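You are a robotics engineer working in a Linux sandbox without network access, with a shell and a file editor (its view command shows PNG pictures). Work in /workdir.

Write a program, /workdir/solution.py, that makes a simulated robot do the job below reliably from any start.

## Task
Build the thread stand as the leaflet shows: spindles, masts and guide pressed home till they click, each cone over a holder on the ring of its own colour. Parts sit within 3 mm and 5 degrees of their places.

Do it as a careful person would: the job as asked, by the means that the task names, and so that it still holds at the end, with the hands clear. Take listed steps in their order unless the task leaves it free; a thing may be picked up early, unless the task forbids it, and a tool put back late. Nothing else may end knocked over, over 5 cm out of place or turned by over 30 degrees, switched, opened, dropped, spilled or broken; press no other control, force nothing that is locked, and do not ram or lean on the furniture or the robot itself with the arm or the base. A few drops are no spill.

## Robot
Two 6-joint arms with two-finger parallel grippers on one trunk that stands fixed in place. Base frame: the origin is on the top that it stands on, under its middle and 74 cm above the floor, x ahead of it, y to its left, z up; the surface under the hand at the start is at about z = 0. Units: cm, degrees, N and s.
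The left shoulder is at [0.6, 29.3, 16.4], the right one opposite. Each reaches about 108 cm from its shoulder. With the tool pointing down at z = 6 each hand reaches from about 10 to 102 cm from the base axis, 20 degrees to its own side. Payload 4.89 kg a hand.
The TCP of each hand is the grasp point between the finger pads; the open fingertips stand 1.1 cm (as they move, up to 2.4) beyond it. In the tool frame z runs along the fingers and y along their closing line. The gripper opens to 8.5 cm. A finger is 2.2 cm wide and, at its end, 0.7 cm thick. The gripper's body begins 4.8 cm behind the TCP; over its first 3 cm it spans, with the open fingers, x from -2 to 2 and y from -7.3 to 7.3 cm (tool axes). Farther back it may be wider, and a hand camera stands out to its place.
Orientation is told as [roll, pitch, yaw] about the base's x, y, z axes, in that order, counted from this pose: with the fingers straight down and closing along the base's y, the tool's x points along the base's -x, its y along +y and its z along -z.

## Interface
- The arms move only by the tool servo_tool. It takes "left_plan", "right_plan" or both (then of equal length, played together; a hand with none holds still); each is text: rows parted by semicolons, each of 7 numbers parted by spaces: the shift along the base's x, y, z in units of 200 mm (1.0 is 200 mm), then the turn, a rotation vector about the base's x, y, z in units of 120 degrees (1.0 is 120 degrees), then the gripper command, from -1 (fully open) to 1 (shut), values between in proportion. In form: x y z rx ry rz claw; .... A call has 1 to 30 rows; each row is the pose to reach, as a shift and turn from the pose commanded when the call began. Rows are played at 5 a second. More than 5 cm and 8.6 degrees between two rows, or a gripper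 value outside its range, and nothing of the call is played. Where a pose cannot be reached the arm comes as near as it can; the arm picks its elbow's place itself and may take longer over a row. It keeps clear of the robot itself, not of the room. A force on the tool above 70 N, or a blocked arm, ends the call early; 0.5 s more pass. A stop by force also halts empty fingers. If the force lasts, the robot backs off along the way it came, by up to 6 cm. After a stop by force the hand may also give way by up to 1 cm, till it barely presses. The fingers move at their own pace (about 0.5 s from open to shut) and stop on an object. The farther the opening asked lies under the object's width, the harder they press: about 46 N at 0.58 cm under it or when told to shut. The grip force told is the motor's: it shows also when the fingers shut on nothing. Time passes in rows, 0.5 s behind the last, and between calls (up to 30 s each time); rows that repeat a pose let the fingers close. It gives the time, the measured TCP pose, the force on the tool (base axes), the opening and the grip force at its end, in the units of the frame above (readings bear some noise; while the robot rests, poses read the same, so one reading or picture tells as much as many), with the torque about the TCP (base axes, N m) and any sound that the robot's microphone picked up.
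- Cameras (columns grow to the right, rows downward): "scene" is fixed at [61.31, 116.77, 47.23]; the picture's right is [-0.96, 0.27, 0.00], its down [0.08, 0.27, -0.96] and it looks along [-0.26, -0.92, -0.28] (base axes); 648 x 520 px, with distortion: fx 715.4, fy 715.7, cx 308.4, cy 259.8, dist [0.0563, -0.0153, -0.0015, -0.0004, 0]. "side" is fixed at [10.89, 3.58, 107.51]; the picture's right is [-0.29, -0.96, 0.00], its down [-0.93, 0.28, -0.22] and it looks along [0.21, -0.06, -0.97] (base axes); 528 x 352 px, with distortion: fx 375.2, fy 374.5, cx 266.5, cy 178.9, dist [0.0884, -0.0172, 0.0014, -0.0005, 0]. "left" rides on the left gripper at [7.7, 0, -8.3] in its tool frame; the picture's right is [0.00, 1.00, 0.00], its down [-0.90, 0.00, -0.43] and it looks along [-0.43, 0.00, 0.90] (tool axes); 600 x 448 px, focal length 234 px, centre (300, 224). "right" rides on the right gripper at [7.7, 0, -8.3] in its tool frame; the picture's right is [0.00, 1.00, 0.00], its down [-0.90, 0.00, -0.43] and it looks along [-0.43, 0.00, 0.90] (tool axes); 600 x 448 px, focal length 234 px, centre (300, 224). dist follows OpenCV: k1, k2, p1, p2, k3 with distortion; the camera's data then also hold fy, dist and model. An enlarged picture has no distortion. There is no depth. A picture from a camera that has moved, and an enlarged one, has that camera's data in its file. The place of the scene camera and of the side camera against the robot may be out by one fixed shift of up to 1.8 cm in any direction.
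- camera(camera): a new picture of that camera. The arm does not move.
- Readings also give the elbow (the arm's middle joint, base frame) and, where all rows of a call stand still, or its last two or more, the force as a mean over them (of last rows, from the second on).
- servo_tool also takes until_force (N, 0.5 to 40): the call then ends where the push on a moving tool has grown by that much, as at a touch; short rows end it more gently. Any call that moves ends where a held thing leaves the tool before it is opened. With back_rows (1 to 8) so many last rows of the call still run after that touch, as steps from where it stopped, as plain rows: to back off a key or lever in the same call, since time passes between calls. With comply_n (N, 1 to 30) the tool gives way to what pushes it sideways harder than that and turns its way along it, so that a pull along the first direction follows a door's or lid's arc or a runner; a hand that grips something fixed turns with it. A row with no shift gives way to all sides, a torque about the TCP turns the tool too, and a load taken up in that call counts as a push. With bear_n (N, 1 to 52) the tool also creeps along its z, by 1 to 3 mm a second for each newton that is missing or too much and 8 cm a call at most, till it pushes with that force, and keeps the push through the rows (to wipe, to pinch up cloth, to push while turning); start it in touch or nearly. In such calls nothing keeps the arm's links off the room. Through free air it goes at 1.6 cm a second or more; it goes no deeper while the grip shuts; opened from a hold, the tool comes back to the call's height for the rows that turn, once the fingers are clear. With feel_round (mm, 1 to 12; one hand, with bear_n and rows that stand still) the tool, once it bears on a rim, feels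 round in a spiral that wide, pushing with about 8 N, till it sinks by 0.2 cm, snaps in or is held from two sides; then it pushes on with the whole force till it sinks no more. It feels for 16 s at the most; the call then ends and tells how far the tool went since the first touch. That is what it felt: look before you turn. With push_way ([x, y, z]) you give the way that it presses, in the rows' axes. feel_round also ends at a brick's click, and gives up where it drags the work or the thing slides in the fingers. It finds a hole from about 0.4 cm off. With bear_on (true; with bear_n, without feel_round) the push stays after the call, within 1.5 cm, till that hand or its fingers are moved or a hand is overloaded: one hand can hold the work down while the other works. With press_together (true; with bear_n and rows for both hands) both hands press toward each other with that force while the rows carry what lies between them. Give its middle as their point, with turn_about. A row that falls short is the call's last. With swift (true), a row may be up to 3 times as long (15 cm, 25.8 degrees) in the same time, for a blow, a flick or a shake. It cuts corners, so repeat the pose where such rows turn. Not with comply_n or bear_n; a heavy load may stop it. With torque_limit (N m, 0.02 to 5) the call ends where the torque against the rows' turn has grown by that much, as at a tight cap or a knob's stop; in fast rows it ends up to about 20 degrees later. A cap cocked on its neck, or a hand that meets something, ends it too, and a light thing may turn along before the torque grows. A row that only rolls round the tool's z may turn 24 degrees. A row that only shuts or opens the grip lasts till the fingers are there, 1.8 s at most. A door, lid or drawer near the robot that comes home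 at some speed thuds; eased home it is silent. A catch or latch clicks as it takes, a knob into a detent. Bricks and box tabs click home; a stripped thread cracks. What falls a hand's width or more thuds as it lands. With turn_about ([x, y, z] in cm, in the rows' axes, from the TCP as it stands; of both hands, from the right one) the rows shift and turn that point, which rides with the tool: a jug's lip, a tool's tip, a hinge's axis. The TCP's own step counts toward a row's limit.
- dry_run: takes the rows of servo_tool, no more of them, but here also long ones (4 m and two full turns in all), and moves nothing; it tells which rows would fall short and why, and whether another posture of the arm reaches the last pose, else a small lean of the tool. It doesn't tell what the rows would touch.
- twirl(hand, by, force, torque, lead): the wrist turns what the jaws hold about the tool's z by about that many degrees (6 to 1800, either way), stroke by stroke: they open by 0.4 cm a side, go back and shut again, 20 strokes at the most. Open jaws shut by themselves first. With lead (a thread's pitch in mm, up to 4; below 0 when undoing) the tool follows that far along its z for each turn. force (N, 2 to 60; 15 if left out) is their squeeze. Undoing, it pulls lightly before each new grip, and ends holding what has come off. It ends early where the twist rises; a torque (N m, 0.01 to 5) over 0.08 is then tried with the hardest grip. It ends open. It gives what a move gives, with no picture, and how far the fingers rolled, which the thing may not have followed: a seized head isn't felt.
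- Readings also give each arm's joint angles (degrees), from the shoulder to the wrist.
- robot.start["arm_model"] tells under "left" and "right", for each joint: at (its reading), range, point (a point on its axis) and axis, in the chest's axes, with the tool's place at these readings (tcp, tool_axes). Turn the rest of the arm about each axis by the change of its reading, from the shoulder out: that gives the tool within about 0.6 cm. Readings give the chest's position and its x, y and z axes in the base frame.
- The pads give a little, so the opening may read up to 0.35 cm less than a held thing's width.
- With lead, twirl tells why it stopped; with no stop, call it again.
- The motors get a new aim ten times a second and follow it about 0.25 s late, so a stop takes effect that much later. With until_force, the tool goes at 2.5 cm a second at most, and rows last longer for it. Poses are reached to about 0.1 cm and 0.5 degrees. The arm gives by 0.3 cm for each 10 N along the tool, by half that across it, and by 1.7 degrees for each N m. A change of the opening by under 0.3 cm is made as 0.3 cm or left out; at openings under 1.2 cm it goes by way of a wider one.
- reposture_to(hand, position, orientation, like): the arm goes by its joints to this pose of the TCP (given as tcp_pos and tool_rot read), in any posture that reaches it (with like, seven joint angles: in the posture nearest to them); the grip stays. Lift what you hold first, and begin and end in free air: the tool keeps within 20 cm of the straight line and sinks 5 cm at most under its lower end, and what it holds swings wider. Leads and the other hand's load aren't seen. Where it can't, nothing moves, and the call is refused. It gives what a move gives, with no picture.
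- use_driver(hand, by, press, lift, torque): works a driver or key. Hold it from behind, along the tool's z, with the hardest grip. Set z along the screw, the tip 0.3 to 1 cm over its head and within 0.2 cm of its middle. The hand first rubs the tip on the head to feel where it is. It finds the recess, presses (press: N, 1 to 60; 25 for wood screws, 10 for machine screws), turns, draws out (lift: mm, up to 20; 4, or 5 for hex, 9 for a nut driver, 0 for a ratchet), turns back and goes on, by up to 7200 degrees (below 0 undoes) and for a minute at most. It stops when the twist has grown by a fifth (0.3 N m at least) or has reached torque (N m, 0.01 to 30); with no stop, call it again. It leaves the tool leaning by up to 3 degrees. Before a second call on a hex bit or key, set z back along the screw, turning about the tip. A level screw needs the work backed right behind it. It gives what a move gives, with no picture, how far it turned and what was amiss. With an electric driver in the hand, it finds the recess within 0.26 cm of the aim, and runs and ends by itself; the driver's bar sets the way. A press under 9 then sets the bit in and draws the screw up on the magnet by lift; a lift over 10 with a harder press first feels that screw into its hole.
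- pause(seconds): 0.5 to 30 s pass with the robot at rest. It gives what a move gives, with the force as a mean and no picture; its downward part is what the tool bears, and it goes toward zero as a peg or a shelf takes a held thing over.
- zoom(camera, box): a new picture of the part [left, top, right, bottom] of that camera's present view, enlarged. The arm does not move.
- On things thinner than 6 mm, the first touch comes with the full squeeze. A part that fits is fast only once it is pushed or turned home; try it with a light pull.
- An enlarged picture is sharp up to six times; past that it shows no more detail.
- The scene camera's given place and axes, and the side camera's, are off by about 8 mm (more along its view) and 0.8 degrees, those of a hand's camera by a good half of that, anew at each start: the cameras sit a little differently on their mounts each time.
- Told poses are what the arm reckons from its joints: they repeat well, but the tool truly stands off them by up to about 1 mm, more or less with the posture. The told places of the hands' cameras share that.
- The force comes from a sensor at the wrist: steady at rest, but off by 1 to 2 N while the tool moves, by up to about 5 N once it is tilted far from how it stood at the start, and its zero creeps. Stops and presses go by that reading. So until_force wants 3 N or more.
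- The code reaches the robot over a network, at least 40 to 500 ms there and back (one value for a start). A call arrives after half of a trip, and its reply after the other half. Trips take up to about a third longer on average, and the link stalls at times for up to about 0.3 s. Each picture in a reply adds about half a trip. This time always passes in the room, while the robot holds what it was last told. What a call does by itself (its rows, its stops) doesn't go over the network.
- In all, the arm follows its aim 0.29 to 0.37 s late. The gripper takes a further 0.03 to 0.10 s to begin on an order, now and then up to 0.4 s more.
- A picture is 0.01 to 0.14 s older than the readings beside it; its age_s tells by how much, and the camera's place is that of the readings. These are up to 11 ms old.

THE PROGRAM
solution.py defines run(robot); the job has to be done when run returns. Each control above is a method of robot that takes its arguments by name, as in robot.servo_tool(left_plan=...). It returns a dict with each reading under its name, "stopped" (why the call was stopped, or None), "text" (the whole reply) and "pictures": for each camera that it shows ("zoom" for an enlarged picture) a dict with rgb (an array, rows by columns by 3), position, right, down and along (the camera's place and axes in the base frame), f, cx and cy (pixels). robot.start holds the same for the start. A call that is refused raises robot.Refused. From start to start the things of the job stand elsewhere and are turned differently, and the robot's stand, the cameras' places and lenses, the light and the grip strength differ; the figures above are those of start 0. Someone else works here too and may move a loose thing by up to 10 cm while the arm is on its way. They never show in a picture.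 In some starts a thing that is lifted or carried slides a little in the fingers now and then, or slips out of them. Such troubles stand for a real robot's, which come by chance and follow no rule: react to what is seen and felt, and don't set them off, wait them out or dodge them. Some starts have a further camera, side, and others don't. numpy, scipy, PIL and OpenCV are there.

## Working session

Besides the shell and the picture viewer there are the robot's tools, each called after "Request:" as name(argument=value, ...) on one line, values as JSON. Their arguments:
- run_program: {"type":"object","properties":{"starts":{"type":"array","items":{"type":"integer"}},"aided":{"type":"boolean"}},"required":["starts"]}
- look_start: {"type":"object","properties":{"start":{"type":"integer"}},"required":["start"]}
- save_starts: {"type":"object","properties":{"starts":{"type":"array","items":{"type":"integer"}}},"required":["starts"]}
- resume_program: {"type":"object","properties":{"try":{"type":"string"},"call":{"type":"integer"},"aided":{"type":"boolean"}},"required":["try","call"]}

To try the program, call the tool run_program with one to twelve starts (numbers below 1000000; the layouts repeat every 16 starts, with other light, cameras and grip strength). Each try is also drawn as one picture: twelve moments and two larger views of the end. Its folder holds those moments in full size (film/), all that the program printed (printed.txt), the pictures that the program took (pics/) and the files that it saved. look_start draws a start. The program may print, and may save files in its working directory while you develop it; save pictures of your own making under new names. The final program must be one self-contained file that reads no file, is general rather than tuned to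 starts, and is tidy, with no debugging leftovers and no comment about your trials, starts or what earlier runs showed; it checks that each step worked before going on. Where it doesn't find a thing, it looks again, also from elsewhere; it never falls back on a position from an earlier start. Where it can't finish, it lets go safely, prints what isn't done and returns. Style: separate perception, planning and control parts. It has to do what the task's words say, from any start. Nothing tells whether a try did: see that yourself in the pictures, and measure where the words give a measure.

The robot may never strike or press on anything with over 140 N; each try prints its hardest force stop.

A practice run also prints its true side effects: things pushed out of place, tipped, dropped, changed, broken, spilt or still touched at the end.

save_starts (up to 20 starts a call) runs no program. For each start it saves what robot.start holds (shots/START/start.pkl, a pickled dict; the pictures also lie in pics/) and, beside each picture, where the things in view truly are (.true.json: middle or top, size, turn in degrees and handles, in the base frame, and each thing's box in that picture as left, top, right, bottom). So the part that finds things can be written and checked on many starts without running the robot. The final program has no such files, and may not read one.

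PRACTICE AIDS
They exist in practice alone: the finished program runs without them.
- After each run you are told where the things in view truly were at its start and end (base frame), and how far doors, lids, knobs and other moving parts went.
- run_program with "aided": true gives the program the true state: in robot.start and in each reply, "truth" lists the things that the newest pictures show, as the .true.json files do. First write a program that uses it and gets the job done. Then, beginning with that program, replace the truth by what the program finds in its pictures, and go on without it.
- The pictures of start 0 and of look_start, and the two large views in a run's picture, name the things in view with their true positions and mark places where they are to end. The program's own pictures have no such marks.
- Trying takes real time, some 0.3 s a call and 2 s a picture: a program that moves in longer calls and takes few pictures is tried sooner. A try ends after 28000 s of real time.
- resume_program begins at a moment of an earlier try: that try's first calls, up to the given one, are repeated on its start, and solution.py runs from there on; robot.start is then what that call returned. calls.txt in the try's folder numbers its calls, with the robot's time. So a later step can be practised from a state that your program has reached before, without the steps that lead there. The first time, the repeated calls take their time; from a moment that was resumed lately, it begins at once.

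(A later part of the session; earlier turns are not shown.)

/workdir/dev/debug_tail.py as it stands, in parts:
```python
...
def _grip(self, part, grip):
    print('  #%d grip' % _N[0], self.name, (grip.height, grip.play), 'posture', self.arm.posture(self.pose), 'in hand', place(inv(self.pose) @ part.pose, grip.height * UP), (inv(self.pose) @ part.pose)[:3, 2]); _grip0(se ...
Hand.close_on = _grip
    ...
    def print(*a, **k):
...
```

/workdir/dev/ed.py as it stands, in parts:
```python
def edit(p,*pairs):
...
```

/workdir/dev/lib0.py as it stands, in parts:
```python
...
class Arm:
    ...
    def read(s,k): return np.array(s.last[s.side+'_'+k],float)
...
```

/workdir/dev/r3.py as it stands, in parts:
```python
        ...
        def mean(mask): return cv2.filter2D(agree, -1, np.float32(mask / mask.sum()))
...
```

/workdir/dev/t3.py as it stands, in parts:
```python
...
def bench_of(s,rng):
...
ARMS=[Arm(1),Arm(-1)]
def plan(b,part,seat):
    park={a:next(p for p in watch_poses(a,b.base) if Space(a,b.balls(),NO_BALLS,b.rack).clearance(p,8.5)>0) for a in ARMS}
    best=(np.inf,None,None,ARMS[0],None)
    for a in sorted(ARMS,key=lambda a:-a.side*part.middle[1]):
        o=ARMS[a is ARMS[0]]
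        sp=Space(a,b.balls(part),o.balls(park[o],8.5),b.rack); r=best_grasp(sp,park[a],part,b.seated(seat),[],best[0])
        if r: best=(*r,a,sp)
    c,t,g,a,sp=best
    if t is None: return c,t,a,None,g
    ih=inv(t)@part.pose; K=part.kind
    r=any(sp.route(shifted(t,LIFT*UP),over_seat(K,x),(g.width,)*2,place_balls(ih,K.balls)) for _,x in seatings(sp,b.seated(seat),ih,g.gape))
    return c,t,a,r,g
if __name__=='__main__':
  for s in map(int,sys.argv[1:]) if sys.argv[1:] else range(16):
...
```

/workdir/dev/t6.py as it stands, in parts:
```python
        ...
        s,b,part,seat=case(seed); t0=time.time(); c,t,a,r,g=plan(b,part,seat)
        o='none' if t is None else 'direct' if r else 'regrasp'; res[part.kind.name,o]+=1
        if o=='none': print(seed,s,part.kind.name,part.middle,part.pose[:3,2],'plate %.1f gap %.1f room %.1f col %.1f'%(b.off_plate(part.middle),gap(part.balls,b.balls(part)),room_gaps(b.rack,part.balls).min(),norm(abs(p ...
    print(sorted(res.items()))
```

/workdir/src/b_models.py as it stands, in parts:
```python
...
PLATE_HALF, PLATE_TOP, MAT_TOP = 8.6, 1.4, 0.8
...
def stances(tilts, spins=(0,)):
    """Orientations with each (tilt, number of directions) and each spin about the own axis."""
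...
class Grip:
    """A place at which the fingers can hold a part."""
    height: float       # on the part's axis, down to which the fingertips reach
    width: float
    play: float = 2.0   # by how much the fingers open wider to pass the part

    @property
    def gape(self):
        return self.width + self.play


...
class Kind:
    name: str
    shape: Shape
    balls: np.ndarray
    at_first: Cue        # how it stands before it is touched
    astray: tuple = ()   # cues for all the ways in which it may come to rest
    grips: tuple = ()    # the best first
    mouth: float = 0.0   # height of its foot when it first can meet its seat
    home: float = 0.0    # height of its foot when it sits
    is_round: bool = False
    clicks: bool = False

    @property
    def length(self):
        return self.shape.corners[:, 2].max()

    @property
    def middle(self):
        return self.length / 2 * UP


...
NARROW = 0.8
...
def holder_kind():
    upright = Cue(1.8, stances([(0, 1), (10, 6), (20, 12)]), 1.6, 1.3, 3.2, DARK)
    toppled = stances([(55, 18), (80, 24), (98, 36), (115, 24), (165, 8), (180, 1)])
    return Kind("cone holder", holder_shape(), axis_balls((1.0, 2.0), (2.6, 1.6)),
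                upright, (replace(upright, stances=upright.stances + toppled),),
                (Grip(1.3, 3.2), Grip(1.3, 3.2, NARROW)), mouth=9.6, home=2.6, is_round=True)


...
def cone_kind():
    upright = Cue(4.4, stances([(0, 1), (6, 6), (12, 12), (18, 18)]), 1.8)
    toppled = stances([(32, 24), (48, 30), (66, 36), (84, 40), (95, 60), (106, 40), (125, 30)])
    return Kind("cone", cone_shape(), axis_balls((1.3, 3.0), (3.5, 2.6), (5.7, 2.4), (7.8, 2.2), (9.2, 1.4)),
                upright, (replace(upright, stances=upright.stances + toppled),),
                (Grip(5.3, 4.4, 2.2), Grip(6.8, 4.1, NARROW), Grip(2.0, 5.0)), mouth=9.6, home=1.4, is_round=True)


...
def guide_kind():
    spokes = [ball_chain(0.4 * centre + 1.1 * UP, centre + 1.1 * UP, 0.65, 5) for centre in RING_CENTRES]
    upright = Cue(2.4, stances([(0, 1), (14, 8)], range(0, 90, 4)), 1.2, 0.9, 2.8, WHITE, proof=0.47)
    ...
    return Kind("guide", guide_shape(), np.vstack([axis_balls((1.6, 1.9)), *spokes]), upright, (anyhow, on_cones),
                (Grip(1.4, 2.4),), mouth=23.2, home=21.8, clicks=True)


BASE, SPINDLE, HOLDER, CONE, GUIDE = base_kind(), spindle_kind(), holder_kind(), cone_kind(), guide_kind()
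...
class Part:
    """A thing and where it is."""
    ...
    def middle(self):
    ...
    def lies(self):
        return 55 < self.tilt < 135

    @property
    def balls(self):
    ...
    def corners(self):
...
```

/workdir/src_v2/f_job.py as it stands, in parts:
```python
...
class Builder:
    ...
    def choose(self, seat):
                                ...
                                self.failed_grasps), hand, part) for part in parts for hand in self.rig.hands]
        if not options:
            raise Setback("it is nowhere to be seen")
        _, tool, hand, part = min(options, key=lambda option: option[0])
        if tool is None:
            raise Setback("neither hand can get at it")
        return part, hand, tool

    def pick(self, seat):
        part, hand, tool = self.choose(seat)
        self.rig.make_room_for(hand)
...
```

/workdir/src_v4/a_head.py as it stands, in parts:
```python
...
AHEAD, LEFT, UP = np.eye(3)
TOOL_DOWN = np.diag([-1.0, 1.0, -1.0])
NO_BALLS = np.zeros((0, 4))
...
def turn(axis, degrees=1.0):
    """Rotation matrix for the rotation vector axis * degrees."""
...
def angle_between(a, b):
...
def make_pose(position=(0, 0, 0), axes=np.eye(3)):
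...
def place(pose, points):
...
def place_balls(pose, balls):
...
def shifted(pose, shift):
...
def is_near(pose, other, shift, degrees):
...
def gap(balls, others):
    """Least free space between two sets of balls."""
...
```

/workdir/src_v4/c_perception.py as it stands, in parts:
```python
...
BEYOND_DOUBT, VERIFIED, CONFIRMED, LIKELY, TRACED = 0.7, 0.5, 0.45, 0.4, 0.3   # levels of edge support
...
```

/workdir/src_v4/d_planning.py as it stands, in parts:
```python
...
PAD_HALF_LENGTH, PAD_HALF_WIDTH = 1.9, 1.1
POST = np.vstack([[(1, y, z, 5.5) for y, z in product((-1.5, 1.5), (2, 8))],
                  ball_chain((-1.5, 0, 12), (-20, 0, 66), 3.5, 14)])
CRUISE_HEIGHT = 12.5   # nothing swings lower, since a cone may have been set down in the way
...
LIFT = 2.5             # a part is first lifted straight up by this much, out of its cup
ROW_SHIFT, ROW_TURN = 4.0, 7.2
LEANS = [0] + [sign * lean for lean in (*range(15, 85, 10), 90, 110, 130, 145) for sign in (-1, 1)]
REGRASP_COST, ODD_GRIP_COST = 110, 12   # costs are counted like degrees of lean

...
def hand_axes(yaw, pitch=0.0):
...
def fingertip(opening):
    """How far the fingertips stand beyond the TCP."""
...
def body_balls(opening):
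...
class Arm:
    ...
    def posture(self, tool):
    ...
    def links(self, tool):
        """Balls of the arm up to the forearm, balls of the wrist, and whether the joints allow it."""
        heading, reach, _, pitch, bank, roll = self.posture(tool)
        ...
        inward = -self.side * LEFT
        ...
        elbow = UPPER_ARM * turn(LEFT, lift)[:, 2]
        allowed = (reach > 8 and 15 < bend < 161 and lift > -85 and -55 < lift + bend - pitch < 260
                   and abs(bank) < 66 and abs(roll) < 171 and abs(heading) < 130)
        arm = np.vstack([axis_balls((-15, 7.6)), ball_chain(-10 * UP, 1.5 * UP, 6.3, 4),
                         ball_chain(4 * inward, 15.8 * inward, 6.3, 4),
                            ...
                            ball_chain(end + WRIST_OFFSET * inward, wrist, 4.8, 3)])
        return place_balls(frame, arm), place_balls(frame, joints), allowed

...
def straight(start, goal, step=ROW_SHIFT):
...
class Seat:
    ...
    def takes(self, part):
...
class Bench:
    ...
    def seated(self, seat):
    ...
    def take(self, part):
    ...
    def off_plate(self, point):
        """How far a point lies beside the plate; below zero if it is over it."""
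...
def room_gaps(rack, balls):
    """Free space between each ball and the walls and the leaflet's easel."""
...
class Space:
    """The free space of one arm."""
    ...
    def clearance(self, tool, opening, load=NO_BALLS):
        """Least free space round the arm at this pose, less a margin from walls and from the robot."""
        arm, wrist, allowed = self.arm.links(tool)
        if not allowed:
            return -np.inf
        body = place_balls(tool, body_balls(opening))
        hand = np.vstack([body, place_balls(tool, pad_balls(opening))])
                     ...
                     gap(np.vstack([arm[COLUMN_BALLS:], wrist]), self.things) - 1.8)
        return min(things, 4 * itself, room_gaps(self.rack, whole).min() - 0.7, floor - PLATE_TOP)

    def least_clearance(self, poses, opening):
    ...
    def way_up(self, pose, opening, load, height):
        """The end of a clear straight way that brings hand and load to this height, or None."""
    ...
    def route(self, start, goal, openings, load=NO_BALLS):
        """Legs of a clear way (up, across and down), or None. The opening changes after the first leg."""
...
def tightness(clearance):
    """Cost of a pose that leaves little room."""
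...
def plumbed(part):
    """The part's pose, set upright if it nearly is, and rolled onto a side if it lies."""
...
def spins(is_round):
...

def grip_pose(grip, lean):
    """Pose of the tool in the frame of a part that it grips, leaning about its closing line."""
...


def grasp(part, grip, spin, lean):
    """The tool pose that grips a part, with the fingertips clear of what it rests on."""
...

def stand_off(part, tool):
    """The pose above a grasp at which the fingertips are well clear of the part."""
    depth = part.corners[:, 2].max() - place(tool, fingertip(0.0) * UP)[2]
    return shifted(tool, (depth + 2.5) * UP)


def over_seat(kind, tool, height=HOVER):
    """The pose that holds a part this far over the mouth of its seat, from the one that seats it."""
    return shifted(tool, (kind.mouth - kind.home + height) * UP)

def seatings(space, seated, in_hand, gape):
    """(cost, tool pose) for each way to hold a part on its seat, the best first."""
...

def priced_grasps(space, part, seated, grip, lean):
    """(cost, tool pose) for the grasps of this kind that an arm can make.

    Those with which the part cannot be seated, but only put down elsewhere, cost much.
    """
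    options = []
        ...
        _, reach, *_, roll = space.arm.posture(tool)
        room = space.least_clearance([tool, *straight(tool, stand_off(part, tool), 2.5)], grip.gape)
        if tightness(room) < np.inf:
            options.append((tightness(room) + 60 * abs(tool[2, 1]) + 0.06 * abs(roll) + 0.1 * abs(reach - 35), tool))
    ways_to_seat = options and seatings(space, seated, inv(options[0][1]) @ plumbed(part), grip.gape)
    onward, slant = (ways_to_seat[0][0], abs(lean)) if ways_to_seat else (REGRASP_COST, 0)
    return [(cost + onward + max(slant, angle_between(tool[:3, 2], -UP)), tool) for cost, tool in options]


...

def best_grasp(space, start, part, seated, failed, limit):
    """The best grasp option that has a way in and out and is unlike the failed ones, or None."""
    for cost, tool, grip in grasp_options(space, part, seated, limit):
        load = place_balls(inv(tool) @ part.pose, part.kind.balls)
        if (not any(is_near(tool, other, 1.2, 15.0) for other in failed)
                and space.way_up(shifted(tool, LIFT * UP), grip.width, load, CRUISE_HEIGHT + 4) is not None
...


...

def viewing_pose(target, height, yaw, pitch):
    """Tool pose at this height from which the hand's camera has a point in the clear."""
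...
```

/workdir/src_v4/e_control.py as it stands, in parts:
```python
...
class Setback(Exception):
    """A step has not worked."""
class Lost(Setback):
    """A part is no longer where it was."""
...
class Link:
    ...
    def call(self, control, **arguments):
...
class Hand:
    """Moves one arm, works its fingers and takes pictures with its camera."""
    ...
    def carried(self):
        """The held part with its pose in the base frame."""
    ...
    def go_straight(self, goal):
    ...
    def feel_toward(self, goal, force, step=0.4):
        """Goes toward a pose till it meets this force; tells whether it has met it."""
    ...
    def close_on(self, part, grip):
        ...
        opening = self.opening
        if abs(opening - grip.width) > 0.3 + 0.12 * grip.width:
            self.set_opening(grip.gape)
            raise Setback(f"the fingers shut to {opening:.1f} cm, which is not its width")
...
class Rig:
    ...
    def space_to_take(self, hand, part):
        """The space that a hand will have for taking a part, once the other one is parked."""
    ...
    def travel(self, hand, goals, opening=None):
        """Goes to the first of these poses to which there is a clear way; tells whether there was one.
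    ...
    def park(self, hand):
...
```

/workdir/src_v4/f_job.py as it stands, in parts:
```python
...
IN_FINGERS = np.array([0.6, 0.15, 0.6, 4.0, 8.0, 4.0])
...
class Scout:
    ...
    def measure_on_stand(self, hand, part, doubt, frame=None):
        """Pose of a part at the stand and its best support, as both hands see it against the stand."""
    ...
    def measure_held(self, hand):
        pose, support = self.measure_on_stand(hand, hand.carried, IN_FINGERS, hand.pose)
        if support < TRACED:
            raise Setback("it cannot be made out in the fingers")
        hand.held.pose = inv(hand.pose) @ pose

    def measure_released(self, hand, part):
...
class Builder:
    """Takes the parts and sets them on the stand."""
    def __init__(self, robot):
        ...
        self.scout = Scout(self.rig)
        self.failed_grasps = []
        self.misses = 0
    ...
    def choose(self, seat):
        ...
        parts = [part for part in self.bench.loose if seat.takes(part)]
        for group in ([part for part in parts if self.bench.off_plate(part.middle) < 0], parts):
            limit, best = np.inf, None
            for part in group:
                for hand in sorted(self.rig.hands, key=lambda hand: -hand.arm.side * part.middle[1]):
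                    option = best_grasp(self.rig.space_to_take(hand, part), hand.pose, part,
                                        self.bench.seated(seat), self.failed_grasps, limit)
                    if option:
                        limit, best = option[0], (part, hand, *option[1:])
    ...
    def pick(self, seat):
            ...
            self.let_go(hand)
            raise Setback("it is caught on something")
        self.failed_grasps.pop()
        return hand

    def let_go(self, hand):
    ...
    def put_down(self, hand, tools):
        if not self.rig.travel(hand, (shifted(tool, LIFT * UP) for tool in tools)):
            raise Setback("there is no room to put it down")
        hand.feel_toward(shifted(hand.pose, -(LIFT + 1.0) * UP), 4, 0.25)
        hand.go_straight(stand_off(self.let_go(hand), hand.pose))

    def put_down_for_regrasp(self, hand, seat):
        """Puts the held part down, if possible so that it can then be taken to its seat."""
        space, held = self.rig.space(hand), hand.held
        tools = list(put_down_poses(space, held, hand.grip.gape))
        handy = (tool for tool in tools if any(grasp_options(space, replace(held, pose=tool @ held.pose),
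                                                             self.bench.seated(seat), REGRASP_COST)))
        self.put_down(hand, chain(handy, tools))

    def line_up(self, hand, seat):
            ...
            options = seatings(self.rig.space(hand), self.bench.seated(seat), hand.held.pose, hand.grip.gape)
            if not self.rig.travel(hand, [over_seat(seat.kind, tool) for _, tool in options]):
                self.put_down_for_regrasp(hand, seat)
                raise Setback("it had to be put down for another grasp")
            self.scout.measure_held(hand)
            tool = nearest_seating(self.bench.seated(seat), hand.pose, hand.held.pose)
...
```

```bash
cd /workdir && python3 - <<'E'
import sys
sys.path.insert(0,'/workdir/dev'); from ed import *
edit('src/b_models.py',
("""    height: float       # on the part's axis, down to which the fingertips reach
    width: float
    play: float = 2.0   # by how much the fingers open wider to pass the part
""","""    height: float         # on the part's axis, down to which the fingertips reach
    width: float
    play: float = 2.0     # by how much the fingers open wider to pass the part
    askew: bool = False   # the fingers do not meet the part squarely, so that it turns as they shut
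"""),
("""    is_round: bool = False
    clicks""","""    steady: float = -1   # from up to this tilt it settles on its foot; below 0 if it cannot stand alone
    is_round: bool = False
    clicks"""),
("mouth=9.6, home=2.6, is_round=True","mouth=9.6, home=2.6, steady=25, is_round=True"),
("Grip(2.0, 5.0)), mouth=9.6, home=1.4, is_round=True","Grip(2.0, 5.0)),\n                mouth=9.6, home=1.4, steady=12, is_round=True"),
("mouth=23.2, home=21.8, clicks=True","mouth=23.2, home=21.8, steady=70, clicks=True"),
("(18, 18)]), 1.8)","(18, 18)]), 1.8, proof=0.5)"),
)
edit('src/d_planning.py',
("REGRASP_COST, ODD","HAND_STANCES = stances([(0, 1), (15, 6), (30, 12), (45, 16), (60, 18)], range(0, 360, 15))\nREGRASP_COST, ODD"),
("ROW_SHIFT, ROW_TURN","RETREAT = 5.0          # the fingers draw back this far from a part that they have put down\nROW_SHIFT, ROW_TURN"),
("and whether the joints allow it.","and the least way left in a joint."),
("""        allowed = (reach > 8 and 15 < bend < 161 and lift > -85 and -55 < lift + bend - pitch < 260
                   and abs(bank) < 66 and abs(roll) < 171 and abs(heading) < 130)
""","""        leeway = min(reach - 8, bend - 15, 161 - bend, lift + 85, lift + bend - pitch + 55, 260 - lift - bend + pitch,
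                     66 - abs(bank), 171 - abs(roll), 130 - abs(heading))
"""),
("place_balls(frame, joints), allowed","place_balls(frame, joints), leeway"),
("""        arm, wrist, allowed = self.arm.links(tool)
        if not allowed:
            return -np.inf
""","""        arm, wrist, leeway = self.arm.links(tool)
"""),
("room_gaps(self.rack, whole).min() - 0.7, floor - PLATE_TOP)","leeway / 2, room_gaps(self.rack, whole).min() - 0.7, floor - PLATE_TOP)"),
("less a margin from walls and from the robot.","less a margin from walls, robot and joint stops."),
)
between('src/d_planning.py','def grip_pose(','def stand_off(','''def grasp(part, grip, axes):
    """The tool pose with these axes that grips a part, with the fingertips clear of what it rests on."""
    pose = plumbed(part)
    pads = place(pose, (grip.height + abs(pose[:3, 2] @ axes) @ (0.9, 0.0, PAD_HALF_LENGTH)) * UP)
    tool = make_pose(pads + (PAD_HALF_LENGTH - fingertip(grip.width)) * axes[:, 2], axes)
    tips = place(tool, [(x * PAD_HALF_WIDTH, y * (grip.gape / 2 + 0.7), fingertip(grip.width))
                        for x, y in product((-1, 1), repeat=2)])
    floor = part.corners[:, 2].min()
    if part.lies:
        floor = max(floor, place(part.pose, (grip.height + 1.2) * UP)[2] - grip.width / 2)
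    tool = shifted(tool, max(0.0, floor + 0.1 - tips[:, 2].min()) * UP)
    return shifted(tool, np.mean(flanks(part, tool)) * axes[:, 1]) if grip.askew else tool


def flanks(part, tool):
    """Where on their closing line the two pads first meet a part."""
    x, y, _ = place(inv(tool) @ part.pose, part.kind.shape.samples[:, 0]).T
    between = y[abs(x) < PAD_HALF_WIDTH]
    return between.min(initial=0), between.max(initial=0)


def grasps(part, grip, lean):
    """The grasps round a part's axis, leaning about their closing line, that come from above and close nearly level."""
    frame = plumbed(part)[:3, :3]
    turned = [frame @ hand_axes(spin, lean) for spin in spins(part.kind.is_round and not part.lies)]
    return [grasp(part, grip, axes) for axes in turned
            if axes[2, 2] < -0.25 and abs(axes[2, 1]) < (0.3 if part.kind.is_round else 0.6)]


def nearest_grasp(part, grip, tool):
    """The grasp of a part, as it now lies, that is most like this one."""
    if grip.askew:
        return grasp(part, grip, tool[:3, :3])
    frame = plumbed(part)[:3, :3]
    axes = frame.T @ tool[:3, :3] @ TOOL_DOWN
    spin, lean = np.degrees(np.arctan2([-axes[0, 1], -axes[2, 0]], [axes[1, 1], axes[2, 2]]))
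    if part.lies or not part.kind.is_round:
        spin = 90 * round(spin / 90)
    return grasp(part, grip, frame @ hand_axes(spin, lean))


''')
between('src/d_planning.py','def best_grasp(','def viewing_pose(','''def askew_options(space, part, _seated, limit):
    """Like `grasp_options`, for grasps that are only good for lifting a part out of a tight place."""
    options = []
    for stance, grip in product(HAND_STANCES, part.kind.grips):
        axes = stance @ TOOL_DOWN
        both_pads_meet_it = abs(axes[2, 1]) * (grip.width + 1.1) < grip.width / 2 - 0.2
        excess = np.ptp(flanks(part, grasp(part, grip, axes))) - grip.width if both_pads_meet_it else np.inf
        if excess < 1.5:
            cost = 40 * excess + 60 * abs(axes[2, 1]) + 0.5 * angle_between(axes[:, 2], -UP)
            options.append((cost, axes, replace(grip, play=max(excess, 0) + NARROW, askew=True)))
    for cost, axes, grip in sorted((option for option in options if option[0] < limit), key=lambda option: option[0]):
        tool = grasp(part, grip, axes)
        if room_to_grasp(space, part, grip, tool) > 0.1:
            yield cost, tool, grip


def best_grasp(space, start, part, options, failed):
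    """The first of these grasp options that has a way in and out and is unlike the failed ones, or None."""
    for cost, tool, grip in options:
        load = place_balls(inv(tool) @ part.pose, part.kind.balls)
        if (not any(is_near(tool, other, 1.2, 15.0) for other in failed)
                and space.way_up(shifted(tool, LIFT * UP), grip.width, load, CRUISE_HEIGHT + 4) is not None
                and space.route(start, stand_off(part, tool), (grip.gape, grip.gape))):
            return cost, tool, grip
    return None


def free_spots(space):
    """Spots on the bench that have room round them and are easy for this arm, the best first."""
    places = np.array(list(product(range(16, 48, 5), range(-40, 41, 5), [1.0], [0.0])))
    room = np.minimum([gap(spot[None], np.vstack([space.things, POST])) for spot in places],
                      room_gaps(space.rack, places))
    remoteness = norm(places[:, :2] - (34, 20 * space.arm.side), axis=1)
    return places[np.argsort(0.12 * remoteness - np.minimum(room, 10))[:12], :3]


def retreat(tool):
    return shifted(tool, -RETREAT * tool[:3, 2])


def put_down_poses(space, held, gape):
    """Tool poses that stand a held part on a free spot of the bench or, failing that, lay it there."""
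    upright = np.degrees(np.arctan2(held.pose[0, 2], -held.pose[2, 2]))
    tilts = [tilt for tilt in (0, 12, 25, 55, 70) if tilt <= held.kind.steady] + [90]
    endwise = abs(held.pose[1, 2]) > 0.4
    pitches = [0.0] if endwise else sorted({upright + sign * tilt for tilt in tilts for sign in (-1, 1)},
                                           key=lambda pitch: abs(pitch - upright))
    for pitch, spot, roll in product(pitches, free_spots(space), (0, 80, -80, 160, -160)):
        axes = hand_axes(space.arm.posture(make_pose(spot, TOOL_DOWN))[0] + roll, pitch)
        tool = make_pose([*(spot - axes @ held.middle)[:2], -(held.corners @ axes[2]).min()], axes)
        if abs(pitch) < 80 and space.clearance(tool, gape, held.balls) > 0 < space.clearance(retreat(tool), gape):
            yield tool


''')
edit('src/d_planning.py',
("""    return shifted(tool, (depth + 2.5) * UP)
""","""    return shifted(tool, (depth + 2.5) * UP)


def room_to_grasp(space, part, grip, tool):
    return space.least_clearance([tool, *straight(tool, stand_off(part, tool), 2.5)], grip.gape)
"""),
("""        room = space.least_clearance([tool, *straight(tool, stand_off(part, tool), 2.5)], grip.gape)
        if tightness(room) < np.inf:
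            options.append((tightness(room) + 60 * abs(tool[2, 1]) + 0.06 * abs(roll) + 0.1 * abs(reach - 35), tool))
""","""        cost = tightness(room_to_grasp(space, part, grip, tool))
        if cost < np.inf:
            options.append((cost + 60 * abs(tool[2, 1]) + 0.06 * abs(roll) + 0.1 * abs(reach - 35), tool))
"""),
("if abs(pitch) < 80 and space.clearance(tool, gape, held.balls) > 0 < space.clearance(retreat(tool), gape):",
 "if abs(pitch) < 80 and min(space.clearance(tool, gape, held.balls), space.clearance(retreat(tool), gape)) > 0:"))
edit('src/e_control.py',
("""        if abs(opening - grip.width) > 0.3 + 0.12 * grip.width:
""","""        slack = 0.3 + 0.12 * grip.width
        if not grip.width - slack < opening < (grip.gape if grip.askew else grip.width + slack):
"""))
edit('src/f_job.py',
("""        for group in ([part for part in parts if self.bench.off_plate(part.middle) < 0], parts):
            limit, best = np.inf, None
            for part in group:
                for hand in sorted(self.rig.hands, key=lambda hand: -hand.arm.side * part.middle[1]):
                    option = best_grasp(self.rig.space_to_take(hand, part), hand.pose, part,
                                        self.bench.seated(seat), self.failed_grasps, limit)
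""","""        on_plate = [part for part in parts if self.bench.off_plate(part.middle) < 0]
        for options, group in product((grasp_options, askew_options), (on_plate, parts)):
            limit, best = np.inf, None
            for part in group:
                for hand in sorted(self.rig.hands, key=lambda hand: -hand.arm.side * part.middle[1]):
                    space = self.rig.space_to_take(hand, part)
                    option = best_grasp(space, hand.pose, part, options(space, part, self.bench.seated(seat), limit),
                                        self.tried_grasps)
"""),
("""            raise Setback("it is caught on something")
        self.failed_grasps.pop()
""","""            raise Setback("it is caught on something")
"""),
("""        if not self.rig.travel(hand, (shifted(tool, LIFT * UP) for tool in tools)):
            raise Setback("there is no room to put it down")
        hand.feel_toward(shifted(hand.pose, -(LIFT + 1.0) * UP), 4, 0.25)
        hand.go_straight(stand_off(self.let_go(hand), hand.pose))
""","""        \"\"\"Lets the held part down at the first of these poses that can be reached, or else where it is.\"\"\"
        self.rig.travel(hand, (shifted(tool, LIFT * UP) for tool in tools))
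        hand.feel_toward(shifted(hand.pose, -(hand.carried.corners[:, 2].min() + 1.0) * UP), 4, 0.25)
        part = self.let_go(hand)
        hand.feel_toward(retreat(hand.pose), 10)
        self.rig.park(hand)
        return part
"""),
("""        self.put_down(hand, chain(handy, tools))
""","""        part = self.put_down(hand, chain(handy, tools))
        self.bench.loose.remove(part)
        raise Lost("it had to be put down for another grasp", part.middle)
"""),
("""            if not self.rig.travel(hand, [over_seat(seat.kind, tool) for _, tool in options]):
                self.put_down_for_regrasp(hand, seat)
                raise Setback("it had to be put down for another grasp")
""","""            if hand.grip.askew or not self.rig.travel(hand, [over_seat(seat.kind, tool) for _, tool in options]):
                self.put_down_for_regrasp(hand, seat)
"""),
("""        pose, support = self.measure_on_stand(hand, hand.carried, IN_FINGERS, hand.pose)
        if support < TRACED:
            raise Setback("it cannot be made out in the fingers")
        hand.held.pose = inv(hand.pose) @ pose
""","""        \"\"\"Finds out how the part lies in the fingers, in which it may have slid down.\"\"\"
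        results = []
        for slide in (0.0, 1.7, 3.4):
            guess = replace(hand.held, pose=shifted(hand.carried.pose, -slide * UP))
            results.append(self.measure_on_stand(hand, guess, IN_FINGERS, hand.pose))
            if results[-1][1] > VERIFIED:
                break
        pose, support = max(results, key=lambda result: result[1])
        if support < TRACED:
            raise Setback("it cannot be made out in the fingers")
        hand.held.pose = inv(hand.pose) @ pose
"""))
s=open('src/f_job.py').read().replace('failed_grasps','tried_grasps'); open('src/f_job.py','w').write(s)
edit('src/d_planning.py',("options, failed):","options, tried):"),("unlike the failed ones","unlike the tried ones"),("for other in failed","for other in tried"))
edit('dev/t3.py',("""    for a in sorted(ARMS,key=lambda a:-a.side*part.middle[1]):
        o=""","""    for f,a in product((grasp_options,askew_options),sorted(ARMS,key=lambda a:-a.side*part.middle[1])):
        if f is askew_options and best[2] and not best[2].askew: break
        o="""),("part,b.seated(seat),[],best[0])","part,f(sp,part,b.seated(seat),best[0]),[])"),
("    return c,t,a,r,g\n","    if g.askew or not r: r=0 if any(sp.route(shifted(t,LIFT*UP),shifted(x,LIFT*UP),(g.width,)*2,place_balls(ih,K.balls)) for x in put_down_poses(sp,replace(part,pose=ih),g.gape)) else None\n    return c,t,a,r,g\n"))
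edit('dev/t6.py',("'direct' if r else 'regrasp'","'direct' if r else 'nospot' if r is None else 'askew' if g.askew else 'regrasp'"),("if o=='none': print(seed,","if o in('none','nospot') or time.time()-t0>12: print(seed,o,"))
E
cd dev; time (python3 t6.py 0 > /tmp/t6a.txt & python3 t6.py 1 > /tmp/t6b.txt; wait); cat /tmp/t6a.txt /tmp/t6b.txt
```

```text
6 nospot 7 cone holder [ -6.8 -16.5   1.5] [-1.  -0.2 -0.1] plate 22.6 gap 22.5 room 38.2 col 25.5 t 1.2
253 none 9 spindle [10.1 -1.4  0.4] [0.1 1.  0. ] plate 7.0 gap 5.6 room 36.2 col 40.8 t 1.5
361 none 11 cone holder [ 14.7 -49.9   1.5] [-0.2  1.  -0.1] plate 25.4 gap 14.6 room 18.8 col 11.8 t 3.3
397 none 14 cone holder [ 11.1 -31.8   1.5] [ 1.   0.1 -0.1] plate 21.8 gap 10.4 room 27.6 col 11.4 t 2.7
523 none 4 spindle [ 45.6 -25.3   1.2] [-0.5 -0.9  0. ] plate 15.8 gap 0.4 room 5.5 col 43.0 t 1.6
800 none 1 cone holder [ 11.3 -30.5   1.5] [-0.3 -0.9 -0.1] plate 18.3 gap 9.7 room 28.5 col 12.6 t 2.3
881 none 5 spindle [24.1 -2.2  0.4] [ 0.1 -1.   0. ] plate 0.5 gap -0.2 room 24.4 col 43.7 t 1.4
[(('cone', 'askew'), 5), (('cone holder', 'askew'), 24), (('cone holder', 'none'), 3), (('cone holder', 'nospot'), 1), (('spindle', 'askew'), 4), (('spindle', 'none'), 3), (('thick mast', 'askew'), 2)]
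237 nospot 12 cone holder [ 25.6 -41.7   2.3] [ 0.2 -1.  -0.1] plate 34.6 gap 4.7 room 18.8 col 19.6 t 0.7
769 none 9 thin mast [30.3 -0.1  2.1] [ 0.9 -0.4  0. ] plate -4.0 gap 0.0 room 16.1 col 48.4 t 1.8
823 none 0 cone holder [ 18.1 -47.    1.5] [-1.   0.2 -0.1] plate 33.9 gap 12.4 room 17.3 col 13.1 t 2.7
[(('cone', 'askew'), 6), (('cone holder', 'askew'), 29), (('cone holder', 'none'), 1), (('cone holder', 'nospot'), 1), (('spindle', 'askew'), 3), (('thin mast', 'none'), 1)]
real	0m47.194s
user	1m27.573s
sys	0m0.088s
```

```bash
cd /workdir && python3 - <<'E'
import sys
sys.path.insert(0,'/workdir/dev'); from ed import *
edit('src/f_job.py',("for options, group in product((grasp_options, askew_options), (on_plate, parts)):","for group, options in product((on_plate, parts), (grasp_options, askew_options)):"))
edit('dev/debug_tail.py',("(grip.height, grip.play)","(grip.height, round(float(grip.play), 1), 'ASKEW' * grip.askew)"))
E
cat > dev/tail_drop2.py <<'E'


# ---------------- forced askew grasps and a flipped guide, for practice ----------------
_FORCE = [False]; _go0 = grasp_options; _ao0 = askew_options; _SEED = 5
def grasp_options(space, part, seated, limit=np.inf):
    return iter(()) if _FORCE[0] and part.lies else _go0(space, part, seated, limit)
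def askew_options(space, part, seated, limit):
    return (o for o in _ao0(space, part, seated, limit) if o[0] > 35 or not _FORCE[0])
_grip3 = Hand.close_on
def _grip4(self, part, grip):
    _grip3(self, part, grip)
    if grip.askew: _FORCE[0] = False
    if _DUE[0] is not None: _FORCE[0] = True
Hand.close_on = _grip4
_ch0 = Builder.choose
def _ch(self, seat):
    try: return _ch0(self, seat)
    except Setback: _FORCE[0] = False; raise
Builder.choose = _ch
_fill3 = Builder.fill; _PDROP['guide'] = 0
def _fill4(self, seat):
    global LEANS, REGRASP_COST
    if seat.kind is GUIDE:
        keep = LEANS; LEANS = [45, -45, 55, -55]
        try:
            print('== flipping'); hand = self.pick(seat); held = hand.held; space = self.rig.space(hand)
            up = np.degrees(np.arctan2(held.pose[0, 2], -held.pose[2, 2])); tools = []
            for spot, roll in product(free_spots(space), (0, 80, -80, 160, -160)):
                axes = hand_axes(space.arm.posture(make_pose(spot, TOOL_DOWN))[0] + roll, -np.sign(up) * 65)
                tool = make_pose([*(spot - axes @ held.middle)[:2], -(held.corners @ axes[2]).min()], axes)
                if space.clearance(tool, 4.4, held.balls) > 0 and space.clearance(retreat(tool), 4.4) > 0: tools.append(tool)
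            part = self.put_down(hand, tools); self.bench.loose.remove(part); self.lost_at = part.middle
            print('  FLIPPED', [(t['centre'], t['tilt']) for t in self.rig.link.call('camera', camera='scene')['truth'] if 'guide' in t['name']])
        except Setback as e: print('  flip failed', e)
        LEANS = keep
    _fill3(self, seat)
Builder.fill = _fill4
E
dev/mk.sh debug_tail.py tail_drop.py tail_drop2.py; cd dev; cat > t8.py <<'E'
from t6 import *
for seed in range(12):
    rng=np.random.default_rng(seed); b=bench_of(seed,rng)
    for seat in b.seats:
        part=next(p for p in b.loose if seat.takes(p)); b.take(part); seat.filled=True
    seat.filled=False; p=part.middle+rng.normal(0,4,3)*(1,1,0)+(4,0,0); R=turn(UP,rng.uniform(0,360))@turn(LEFT,180)
    part=Part(GUIDE,make_pose(p-R@GUIDE.middle,R)); b.loose.append(part); t0=time.time(); c,t,a,r,g=plan(b,part,seat)
    print(seed,p,c,r,g,t is not None and a.posture(t),time.time()-t0)
    if t is not None:
        sp=Space(a,b.balls(part),NO_BALLS,b.rack); h=replace(part,pose=inv(t)@part.pose)
        print('   ',Counter(round(angle_between((x@h.pose)[:3,2],UP)) for x in put_down_poses(sp,h,g.gape)))
E
python3 t8.py
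```

```text
2180 solution.py
0 [ 9.2 20.8  1.6] 146.03960394618474 0 Grip(height=1.4, width=2.4, play=2.0, askew=False) [-55.5  32.8   2.7  33.9   9.4 -13.7] 0.21716666221618652
    Counter({90: 12})
1 [17.8 27.1  1.6] 145.86883866642964 0 Grip(height=1.4, width=2.4, play=2.0, askew=False) [-11.9  28.7   2.7  34.9   2.8  -4. ] 0.22729110717773438
    Counter({90: 7})
2 [11.9 26.5  1.6] 153.52575486341198 0 Grip(height=1.4, width=2.4, play=2.0, askew=False) [-66.3  23.1   2.7  17.8  30.6 122.2] 0.1728987693786621
    Counter({90: 21, 70: 14})
3 [23.5 39.7  2.4] 147.24139465240876 0 Grip(height=1.4, width=2.4, play=2.0, askew=False) [ 12.3  28.7   3.5  30.8  17.5 -26.8] 0.24048590660095215
    Counter({90: 9})
4 [24.7 18.3  1.6] 145.64726869752369 0 Grip(height=1.4, width=2.4, play=2.0, askew=False) [-25.5  41.2   2.7  35.    0.3  -0.4] 0.21068739891052246
    Counter({90: 16})
5 [21.  34.8  2.4] 147.04311807418873 0 Grip(height=1.4, width=2.4, play=2.0, askew=False) [ -0.3  27.7   3.5  32.2  14.6 -21.9] 0.21247029304504395
    Counter({90: 10})
6 [25.2 26.   2.2] 146.62984214487653 0 Grip(height=1.4, width=2.4, play=2.0, askew=False) [-24.8  36.5   3.3  31.4  16.3 -24.6] 0.23210406303405762
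    Counter({90: 15})
7 [25.4 25.2  2.4] 146.39294349229436 0 Grip(height=1.4, width=2.4, play=2.0, askew=False) [-23.   37.4   3.5  32.8  13.  -19.2] 0.21658062934875488
    Counter({90: 7})
8 [28.3 32.8  2.4] 146.16264995555446 0 Grip(height=1.4, width=2.4, play=2.0, askew=False) [22.6 30.8  3.5 34.1 -8.5 12.3] 0.2144911289215088
    Counter({90: 10})
9 [24.7 31.1  2.4] 145.75860132687234 0 Grip(height=1.4, width=2.4, play=2.0, askew=False) [12.4 30.   3.5 34.9 -3.   4.3] 0.20510387420654297
    Counter({90: 9})
10 [18.9 26.8  2.2] 146.25221805807084 0 Grip(height=1.4, width=2.4, play=2.0, askew=False) [-22.3  31.2   3.3  33.7   9.9 -14.5] 0.2042374610900879
    Counter({90: 7})
11 [23.3 25.1  1.6] 146.55501762943317 0 Grip(height=1.4, width=2.4, play=2.0, askew=False) [  4.4  29.2   2.7  33.4 -11.1  16.3] 0.21245670318603516
    Counter({90: 15})
```

```bash
cd /workdir && python3 - <<'E'
import sys
sys.path.insert(0,'/workdir/dev'); from ed import *
edit('src/d_planning.py',("""    pose = plumbed(part)
    pads = place(pose, (grip.height + abs(pose[:3, 2] @ axes) @ (0.9, 0.0, PAD_HALF_LENGTH)) * UP)
""","""    pose = plumbed(part)
    tips_to_pads = abs(pose[:3, 2] @ axes) @ (0.9, 0.0, PAD_HALF_LENGTH)
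    pads = place(pose, (grip.height + (-tips_to_pads if part.is_upside_down else tips_to_pads)) * UP)
"""),
("""def priced_grasps(""",'''def put_down_pitches(held, gape):
    """(tilt of the part, pitch of the hand) for the ways to rest a held part on the bench, the most upright first."""
    if abs(held.pose[1, 2]) > 0.4:
        return [(90, 0.0)]
    upright = np.degrees(np.arctan2(held.pose[0, 2], -held.pose[2, 2]))
    ways = []
    for tilt in (0, 12, -12, 25, -25, 55, -55, 70, -70, 90, -90):
        tool = make_pose(axes=hand_axes(0, upright + tilt))
        body = place_balls(tool, body_balls(gape))
        headroom = (body[:, 2] - body[:, 3]).min() - place(tool, held.corners)[:, 2].min()
        if (abs(tilt) <= held.kind.steady or abs(tilt) == 90) and abs(upright + tilt) < 80 and headroom > PLATE_TOP:
            ways.append((abs(tilt), upright + tilt))
    return ways


def priced_grasps('''),
("""    Those with which the part cannot be seated, but only put down elsewhere, cost much.
""","""    Those with which the part cannot be seated cost much, and more still if it cannot be stood up either.
"""),
("""    ways_to_seat = options and seatings(space, seated, inv(options[0][1]) @ plumbed(part), grip.gape)
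    onward, slant = (ways_to_seat[0][0], abs(lean)) if ways_to_seat else (REGRASP_COST, 0)
""","""    if not options:
        return []
    held = replace(part, pose=inv(options[0][1]) @ plumbed(part))
    ways_to_seat = seatings(space, seated, held.pose, grip.gape)
    if ways_to_seat:
        onward, slant = ways_to_seat[0][0], abs(lean)
    else:
        onward, slant = REGRASP_COST + 50 * all(tilt == 90 for tilt, _ in put_down_pitches(held, grip.gape)), 0
"""))
between('src/d_planning.py','''    upright = np.degrees(np.arctan2(held.pose[0, 2], -held.pose[2, 2]))
    tilts =''','        axes = hand_axes(space.arm.posture(make_pose(spot',"    for (_, pitch), spot, roll in product(put_down_pitches(held, gape), free_spots(space), (0, 80, -80, 160, -160)):\n")
edit('src/d_planning.py',("if abs(pitch) < 80 and min(space","if min(space"))
edit('src/b_models.py',("""        return 55 < self.tilt < 135
""","""        return self.tilt > 55 and not self.is_upside_down

    @property
    def is_upside_down(self):
        return self.tilt > 135
"""))
edit('dev/tail_drop2.py',("LEANS = [45, -45, 55, -55]","LEANS = [-35, -45]"),("-np.sign(up) * 65","-np.sign(up) * 72"))
E
cd dev; python3 t8.py; python3 - <<'E'
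from t3 import *
for p in (-75,-45,-35,35,45,75):
    b=place_balls(make_pose(axes=hand_axes(0,p)),body_balls(4.4)); print(p,(b[:,2]-b[:,3]).min())
E
```

```text
0 [ 9.2 20.8  1.6] 196.03960394618474 0 Grip(height=1.4, width=2.4, play=2.0, askew=False) [-55.5  32.8   4.2  33.9   9.4 -13.7] 0.12167739868164062
    Counter({90: 12})
1 [17.8 27.1  1.6] 195.86883866642967 0 Grip(height=1.4, width=2.4, play=2.0, askew=False) [-11.9  28.7   4.2  34.9   2.8  -4. ] 0.1295487880706787
    Counter({90: 8})
2 [11.9 26.5  1.6] 203.52575486341198 0 Grip(height=1.4, width=2.4, play=2.0, askew=False) [-66.3  23.1   4.2  17.8  30.6 122.2] 0.12394165992736816
    Counter({90: 18})
3 [23.5 39.7  2.4] 178.92148360812283 0 Grip(height=1.4, width=2.4, play=2.0, askew=False) [  8.   33.8   4.8  46.6  20.6 161.6] 0.16593408584594727
    Counter({90: 30, 70: 15})
4 [24.7 18.3  1.6] 195.6472686975237 0 Grip(height=1.4, width=2.4, play=2.0, askew=False) [-25.5  41.2   4.2  35.    0.3  -0.4] 0.1316230297088623
    Counter({90: 17})
5 [21.  34.8  2.4] 179.2274665844487 0 Grip(height=1.4, width=2.4, play=2.0, askew=False) [ -4.   32.9   4.8  47.8  17.  165.1] 0.1472611427307129
    Counter({90: 31, 70: 18})
6 [25.2 26.   2.2] 183.95675000144666 0 Grip(height=1.4, width=2.4, play=2.0, askew=False) [  14.5   32.2    4.6   48.   -16.3 -165.8] 0.1286473274230957
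    Counter({90: 31, 70: 20})
7 [25.4 25.2  2.4] 175.9173958664138 0 Grip(height=1.4, width=2.4, play=2.0, askew=False) [-52.9  27.3   4.8   8.2  49.5 100.7] 0.1345686912536621
    Counter({90: 29, 70: 14})
8 [28.3 32.8  2.4] 178.85672888014318 0 Grip(height=1.4, width=2.4, play=2.0, askew=False) [-16.7  39.4   4.8  44.   26.6 155.2] 0.14876270294189453
    Counter({90: 30, 70: 18})
9 [24.7 31.1  2.4] 178.08515652288676 0 Grip(height=1.4, width=2.4, play=2.0, askew=False) [-29.1  35.4   4.8  41.   31.6 148.9] 0.13609886169433594
    Counter({90: 31, 70: 19})
10 [18.9 26.8  2.2] 181.8966045374368 0 Grip(height=1.4, width=2.4, play=2.0, askew=False) [-61.7  26.5   4.6  24.   45.3 122. ] 0.13880443572998047
    Counter({90: 30, 70: 18})
11 [23.3 25.1  1.6] 196.55501762943317 0 Grip(height=1.4, width=2.4, play=2.0, askew=False) [  4.4  29.2   4.2  33.4 -11.1  16.3] 0.1367783546447754
    Counter({90: 16})
-75 -7.9513481936433035
-45 -1.185786437626904
-35 0.7994341628095585
35 0.7994341628095585
45 0.471234735190059
75 -3.609878974286359
```

```bash
cd /workdir && sed -i 's/55, -55, 70, -70, 90/55, -55, 75, -75, 90/' src/d_planning.py && sed -i 's/steady=70/steady=75/' src/b_models.py && cd dev && python3 t8.py | cut -c1-170; (python3 t6.py 0 150 > /tmp/t6a.txt & python3 t3.py 0 1 3 7 8 11 > /tmp/t6b.txt; wait); cat /tmp/t6a.txt /tmp/t6b.txt; cd ..; dev/mk.sh debug_tail.py tail_drop.py tail_drop2.py
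```

```text
0 [ 9.2 20.8  1.6] 152.277061504148 0 Grip(height=1.4, width=2.4, play=2.0, askew=False) [-82.8  24.    4.2   7.4  34.3 103. ] 0.13587379455566406
    Counter({90: 22, 75: 15})
1 [17.8 27.1  1.6] 153.45152728650783 0 Grip(height=1.4, width=2.4, play=2.0, askew=False) [-47.8  26.3   4.2  19.9  29.4 126.4] 0.17829608917236328
    Counter({90: 18, 75: 13})
2 [11.9 26.5  1.6] 153.52575486341198 0 Grip(height=1.4, width=2.4, play=2.0, askew=False) [-66.3  23.1   4.2  17.8  30.6 122.2] 0.17720651626586914
    Counter({90: 18, 75: 15})
3 [23.5 39.7  2.4] 154.82151973591573 0 Grip(height=1.4, width=2.4, play=2.0, askew=False) [ 12.3  28.7   5.   30.8  17.5 153.2] 0.18532657623291016
    Counter({90: 16, 75: 13})
4 [24.7 18.3  1.6] 146.45772203934928 0 Grip(height=1.4, width=2.4, play=2.0, askew=False) [ 59.5  47.4   4.2 -34.9   2.6   3.7] 0.2442028522491455
    Counter({90: 12, 75: 1})
5 [21.  34.8  2.4] 155.2156116041274 0 Grip(height=1.4, width=2.4, play=2.0, askew=False) [ -0.3  27.7   5.   32.2  14.6 158.1] 0.14629125595092773
    Counter({90: 18, 75: 15})
6 [25.2 26.   2.2] 154.47206160002392 0 Grip(height=1.4, width=2.4, play=2.0, askew=False) [-24.8  36.5   4.8  31.4  16.3 155.4] 0.17679882049560547
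    Counter({90: 21, 75: 16})
7 [25.4 25.2  2.4] 151.16682954623838 0 Grip(height=1.4, width=2.4, play=2.0, askew=False) [-42.5  24.8   5.   -2.5  34.9  85.7] 0.13531041145324707
    Counter({90: 16, 75: 10})
8 [28.3 32.8  2.4] 152.71794596657674 0 Grip(height=1.4, width=2.4, play=2.0, askew=False) [ 53.1  69.5   5.  -10.7  33.5  71.2] 0.27849340438842773
    Counter({90: 11, 75: 2})
9 [24.7 31.1  2.4] 153.61726657716497 0 Grip(height=1.4, width=2.4, play=2.0, askew=False) [-23.1  30.8   5.   24.6  25.7 136.5] 0.13066840171813965
    Counter({90: 19, 75: 15})
10 [18.9 26.8  2.2] 154.83776511694492 0 Grip(height=1.4, width=2.4, play=2.0, askew=False) [-51.1  22.7   4.8   7.8  34.2 103.7] 0.13534140586853027
    Counter({90: 18, 75: 15})
11 [23.3 25.1  1.6] 154.05996123178573 0 Grip(height=1.4, width=2.4, play=2.0, askew=False) [-31.5  35.2   4.2  30.   18.9 150.7] 0.1400165557861328
    Counter({90: 22, 75: 16})
6 nospot 7 cone holder [ -6.8 -16.5   1.5] [-1.  -0.2 -0.1] plate 22.6 gap 22.5 room 38.2 col 25.5 t 1.2
[(('cone', 'askew'), 1), (('cone', 'direct'), 32), (('cone', 'regrasp'), 17), (('cone holder', 'askew'), 7), (('cone holder', 'direct'), 15), (('cone holder', 'nospot'), 1), (('cone holder', 'regrasp'), 14), (('spindle', 'askew'), 1), (('spindle', 'direct'), 17), (('spindle', 'regrasp'), 14), (('thick mast', 'direct'), 12), (('thick mast', 'regrasp'), 3), (('thin mast', 'direct'), 16)]
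0 Grip(height=1.3, width=3.2, play=2.0, askew=False)  cone holder [ 18.8 -41.6   2.2] side -1 cost 77 [ -25.7   24.5    3.8   35.2  -18.1 -157.5]
0 time 5; 1 Grip(height=1.3, width=3.2, play=2.0, askew=False)  cone holder [ 18.5 -31.6   2.3] side -1 cost 61 [  20.2   20.5    4.1   14.2  -18.4 -165.7]
1 Grip(height=1.4, width=2.4, play=2.0, askew=False)  guide [11.4 26.9  1.6] side 1 cost 38 [-36.5  22.7   4.   22.8  10.5 156.7]
1 time 4; 3 Grip(height=1.3, width=3.2, play=2.0, askew=False)  cone holder [ 18.6 -34.8   2.2] side -1 cost 57 [   7.    19.6    4.1   16.6  -18.3 -155.5]
3 Grip(height=1.4, width=2.4, play=2.0, askew=False)  guide [21.1 37.8  2.4] side 1 cost 39 [ 18.   22.3   4.8  22.6  11.1 155.2]
3 time 4; 7 Grip(height=1.3, width=3.2, play=2.0, askew=False)  cone holder [  3.6 -18.6   1.8] side -1 cost 36 [61.9 33.6  3.7 35.  -0.6  0.9]
7 Grip(height=1.3, width=3.2, play=2.0, askew=False)  cone holder [  0.1 -28.    1.8] side -1 cost 55 [74.7 28.9  3.6 44.2 -9.4  9.5]
7 time 4; 8 Grip(height=1.3, width=3.2, play=2.0, askew=False)  cone holder [ 18.5 -41.9   2.2] side -1 cost 73 [-28.   28.3   3.5  48.6 -17.9  16.4]
8 time 4; 11 Grip(height=1.3, width=3.2, play=2.0, askew=False)  cone holder [ 17.7 -36.    1.8] side -1 cost 46 [   6.1   23.4    3.7   28.9  -20.6 -147.5]
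11 time 5; 2201 solution.py
```

```bash
cd /workdir && python3 - <<'E'
import sys
sys.path.insert(0,'/workdir/dev'); from ed import *
edit('src/d_planning.py',("def viewing_pose(",'''def is_handy(space, part, seated):
    """Whether a part that is let go like this will stand up, or can be taken to its seat as it lies."""
    return round(part.tilt) <= part.kind.steady or any(grasp_options(space, part, seated, REGRASP_COST))


def viewing_pose('''))
edit('src/f_job.py',("""        space, held = self.rig.space(hand), hand.held
""","""        space, held, seated = self.rig.space(hand), hand.held, self.bench.seated(seat)
"""),("""        handy = (tool for tool in tools if any(grasp_options(space, replace(held, pose=tool @ held.pose),
                                                             self.bench.seated(seat), REGRASP_COST)))
""","""        handy = (tool for tool in tools if is_handy(space, replace(held, pose=tool @ held.pose), seated))
"""))
E
dev/mk.sh debug_tail.py tail_drop.py tail_drop2.py
```

```text
2205 solution.py
```

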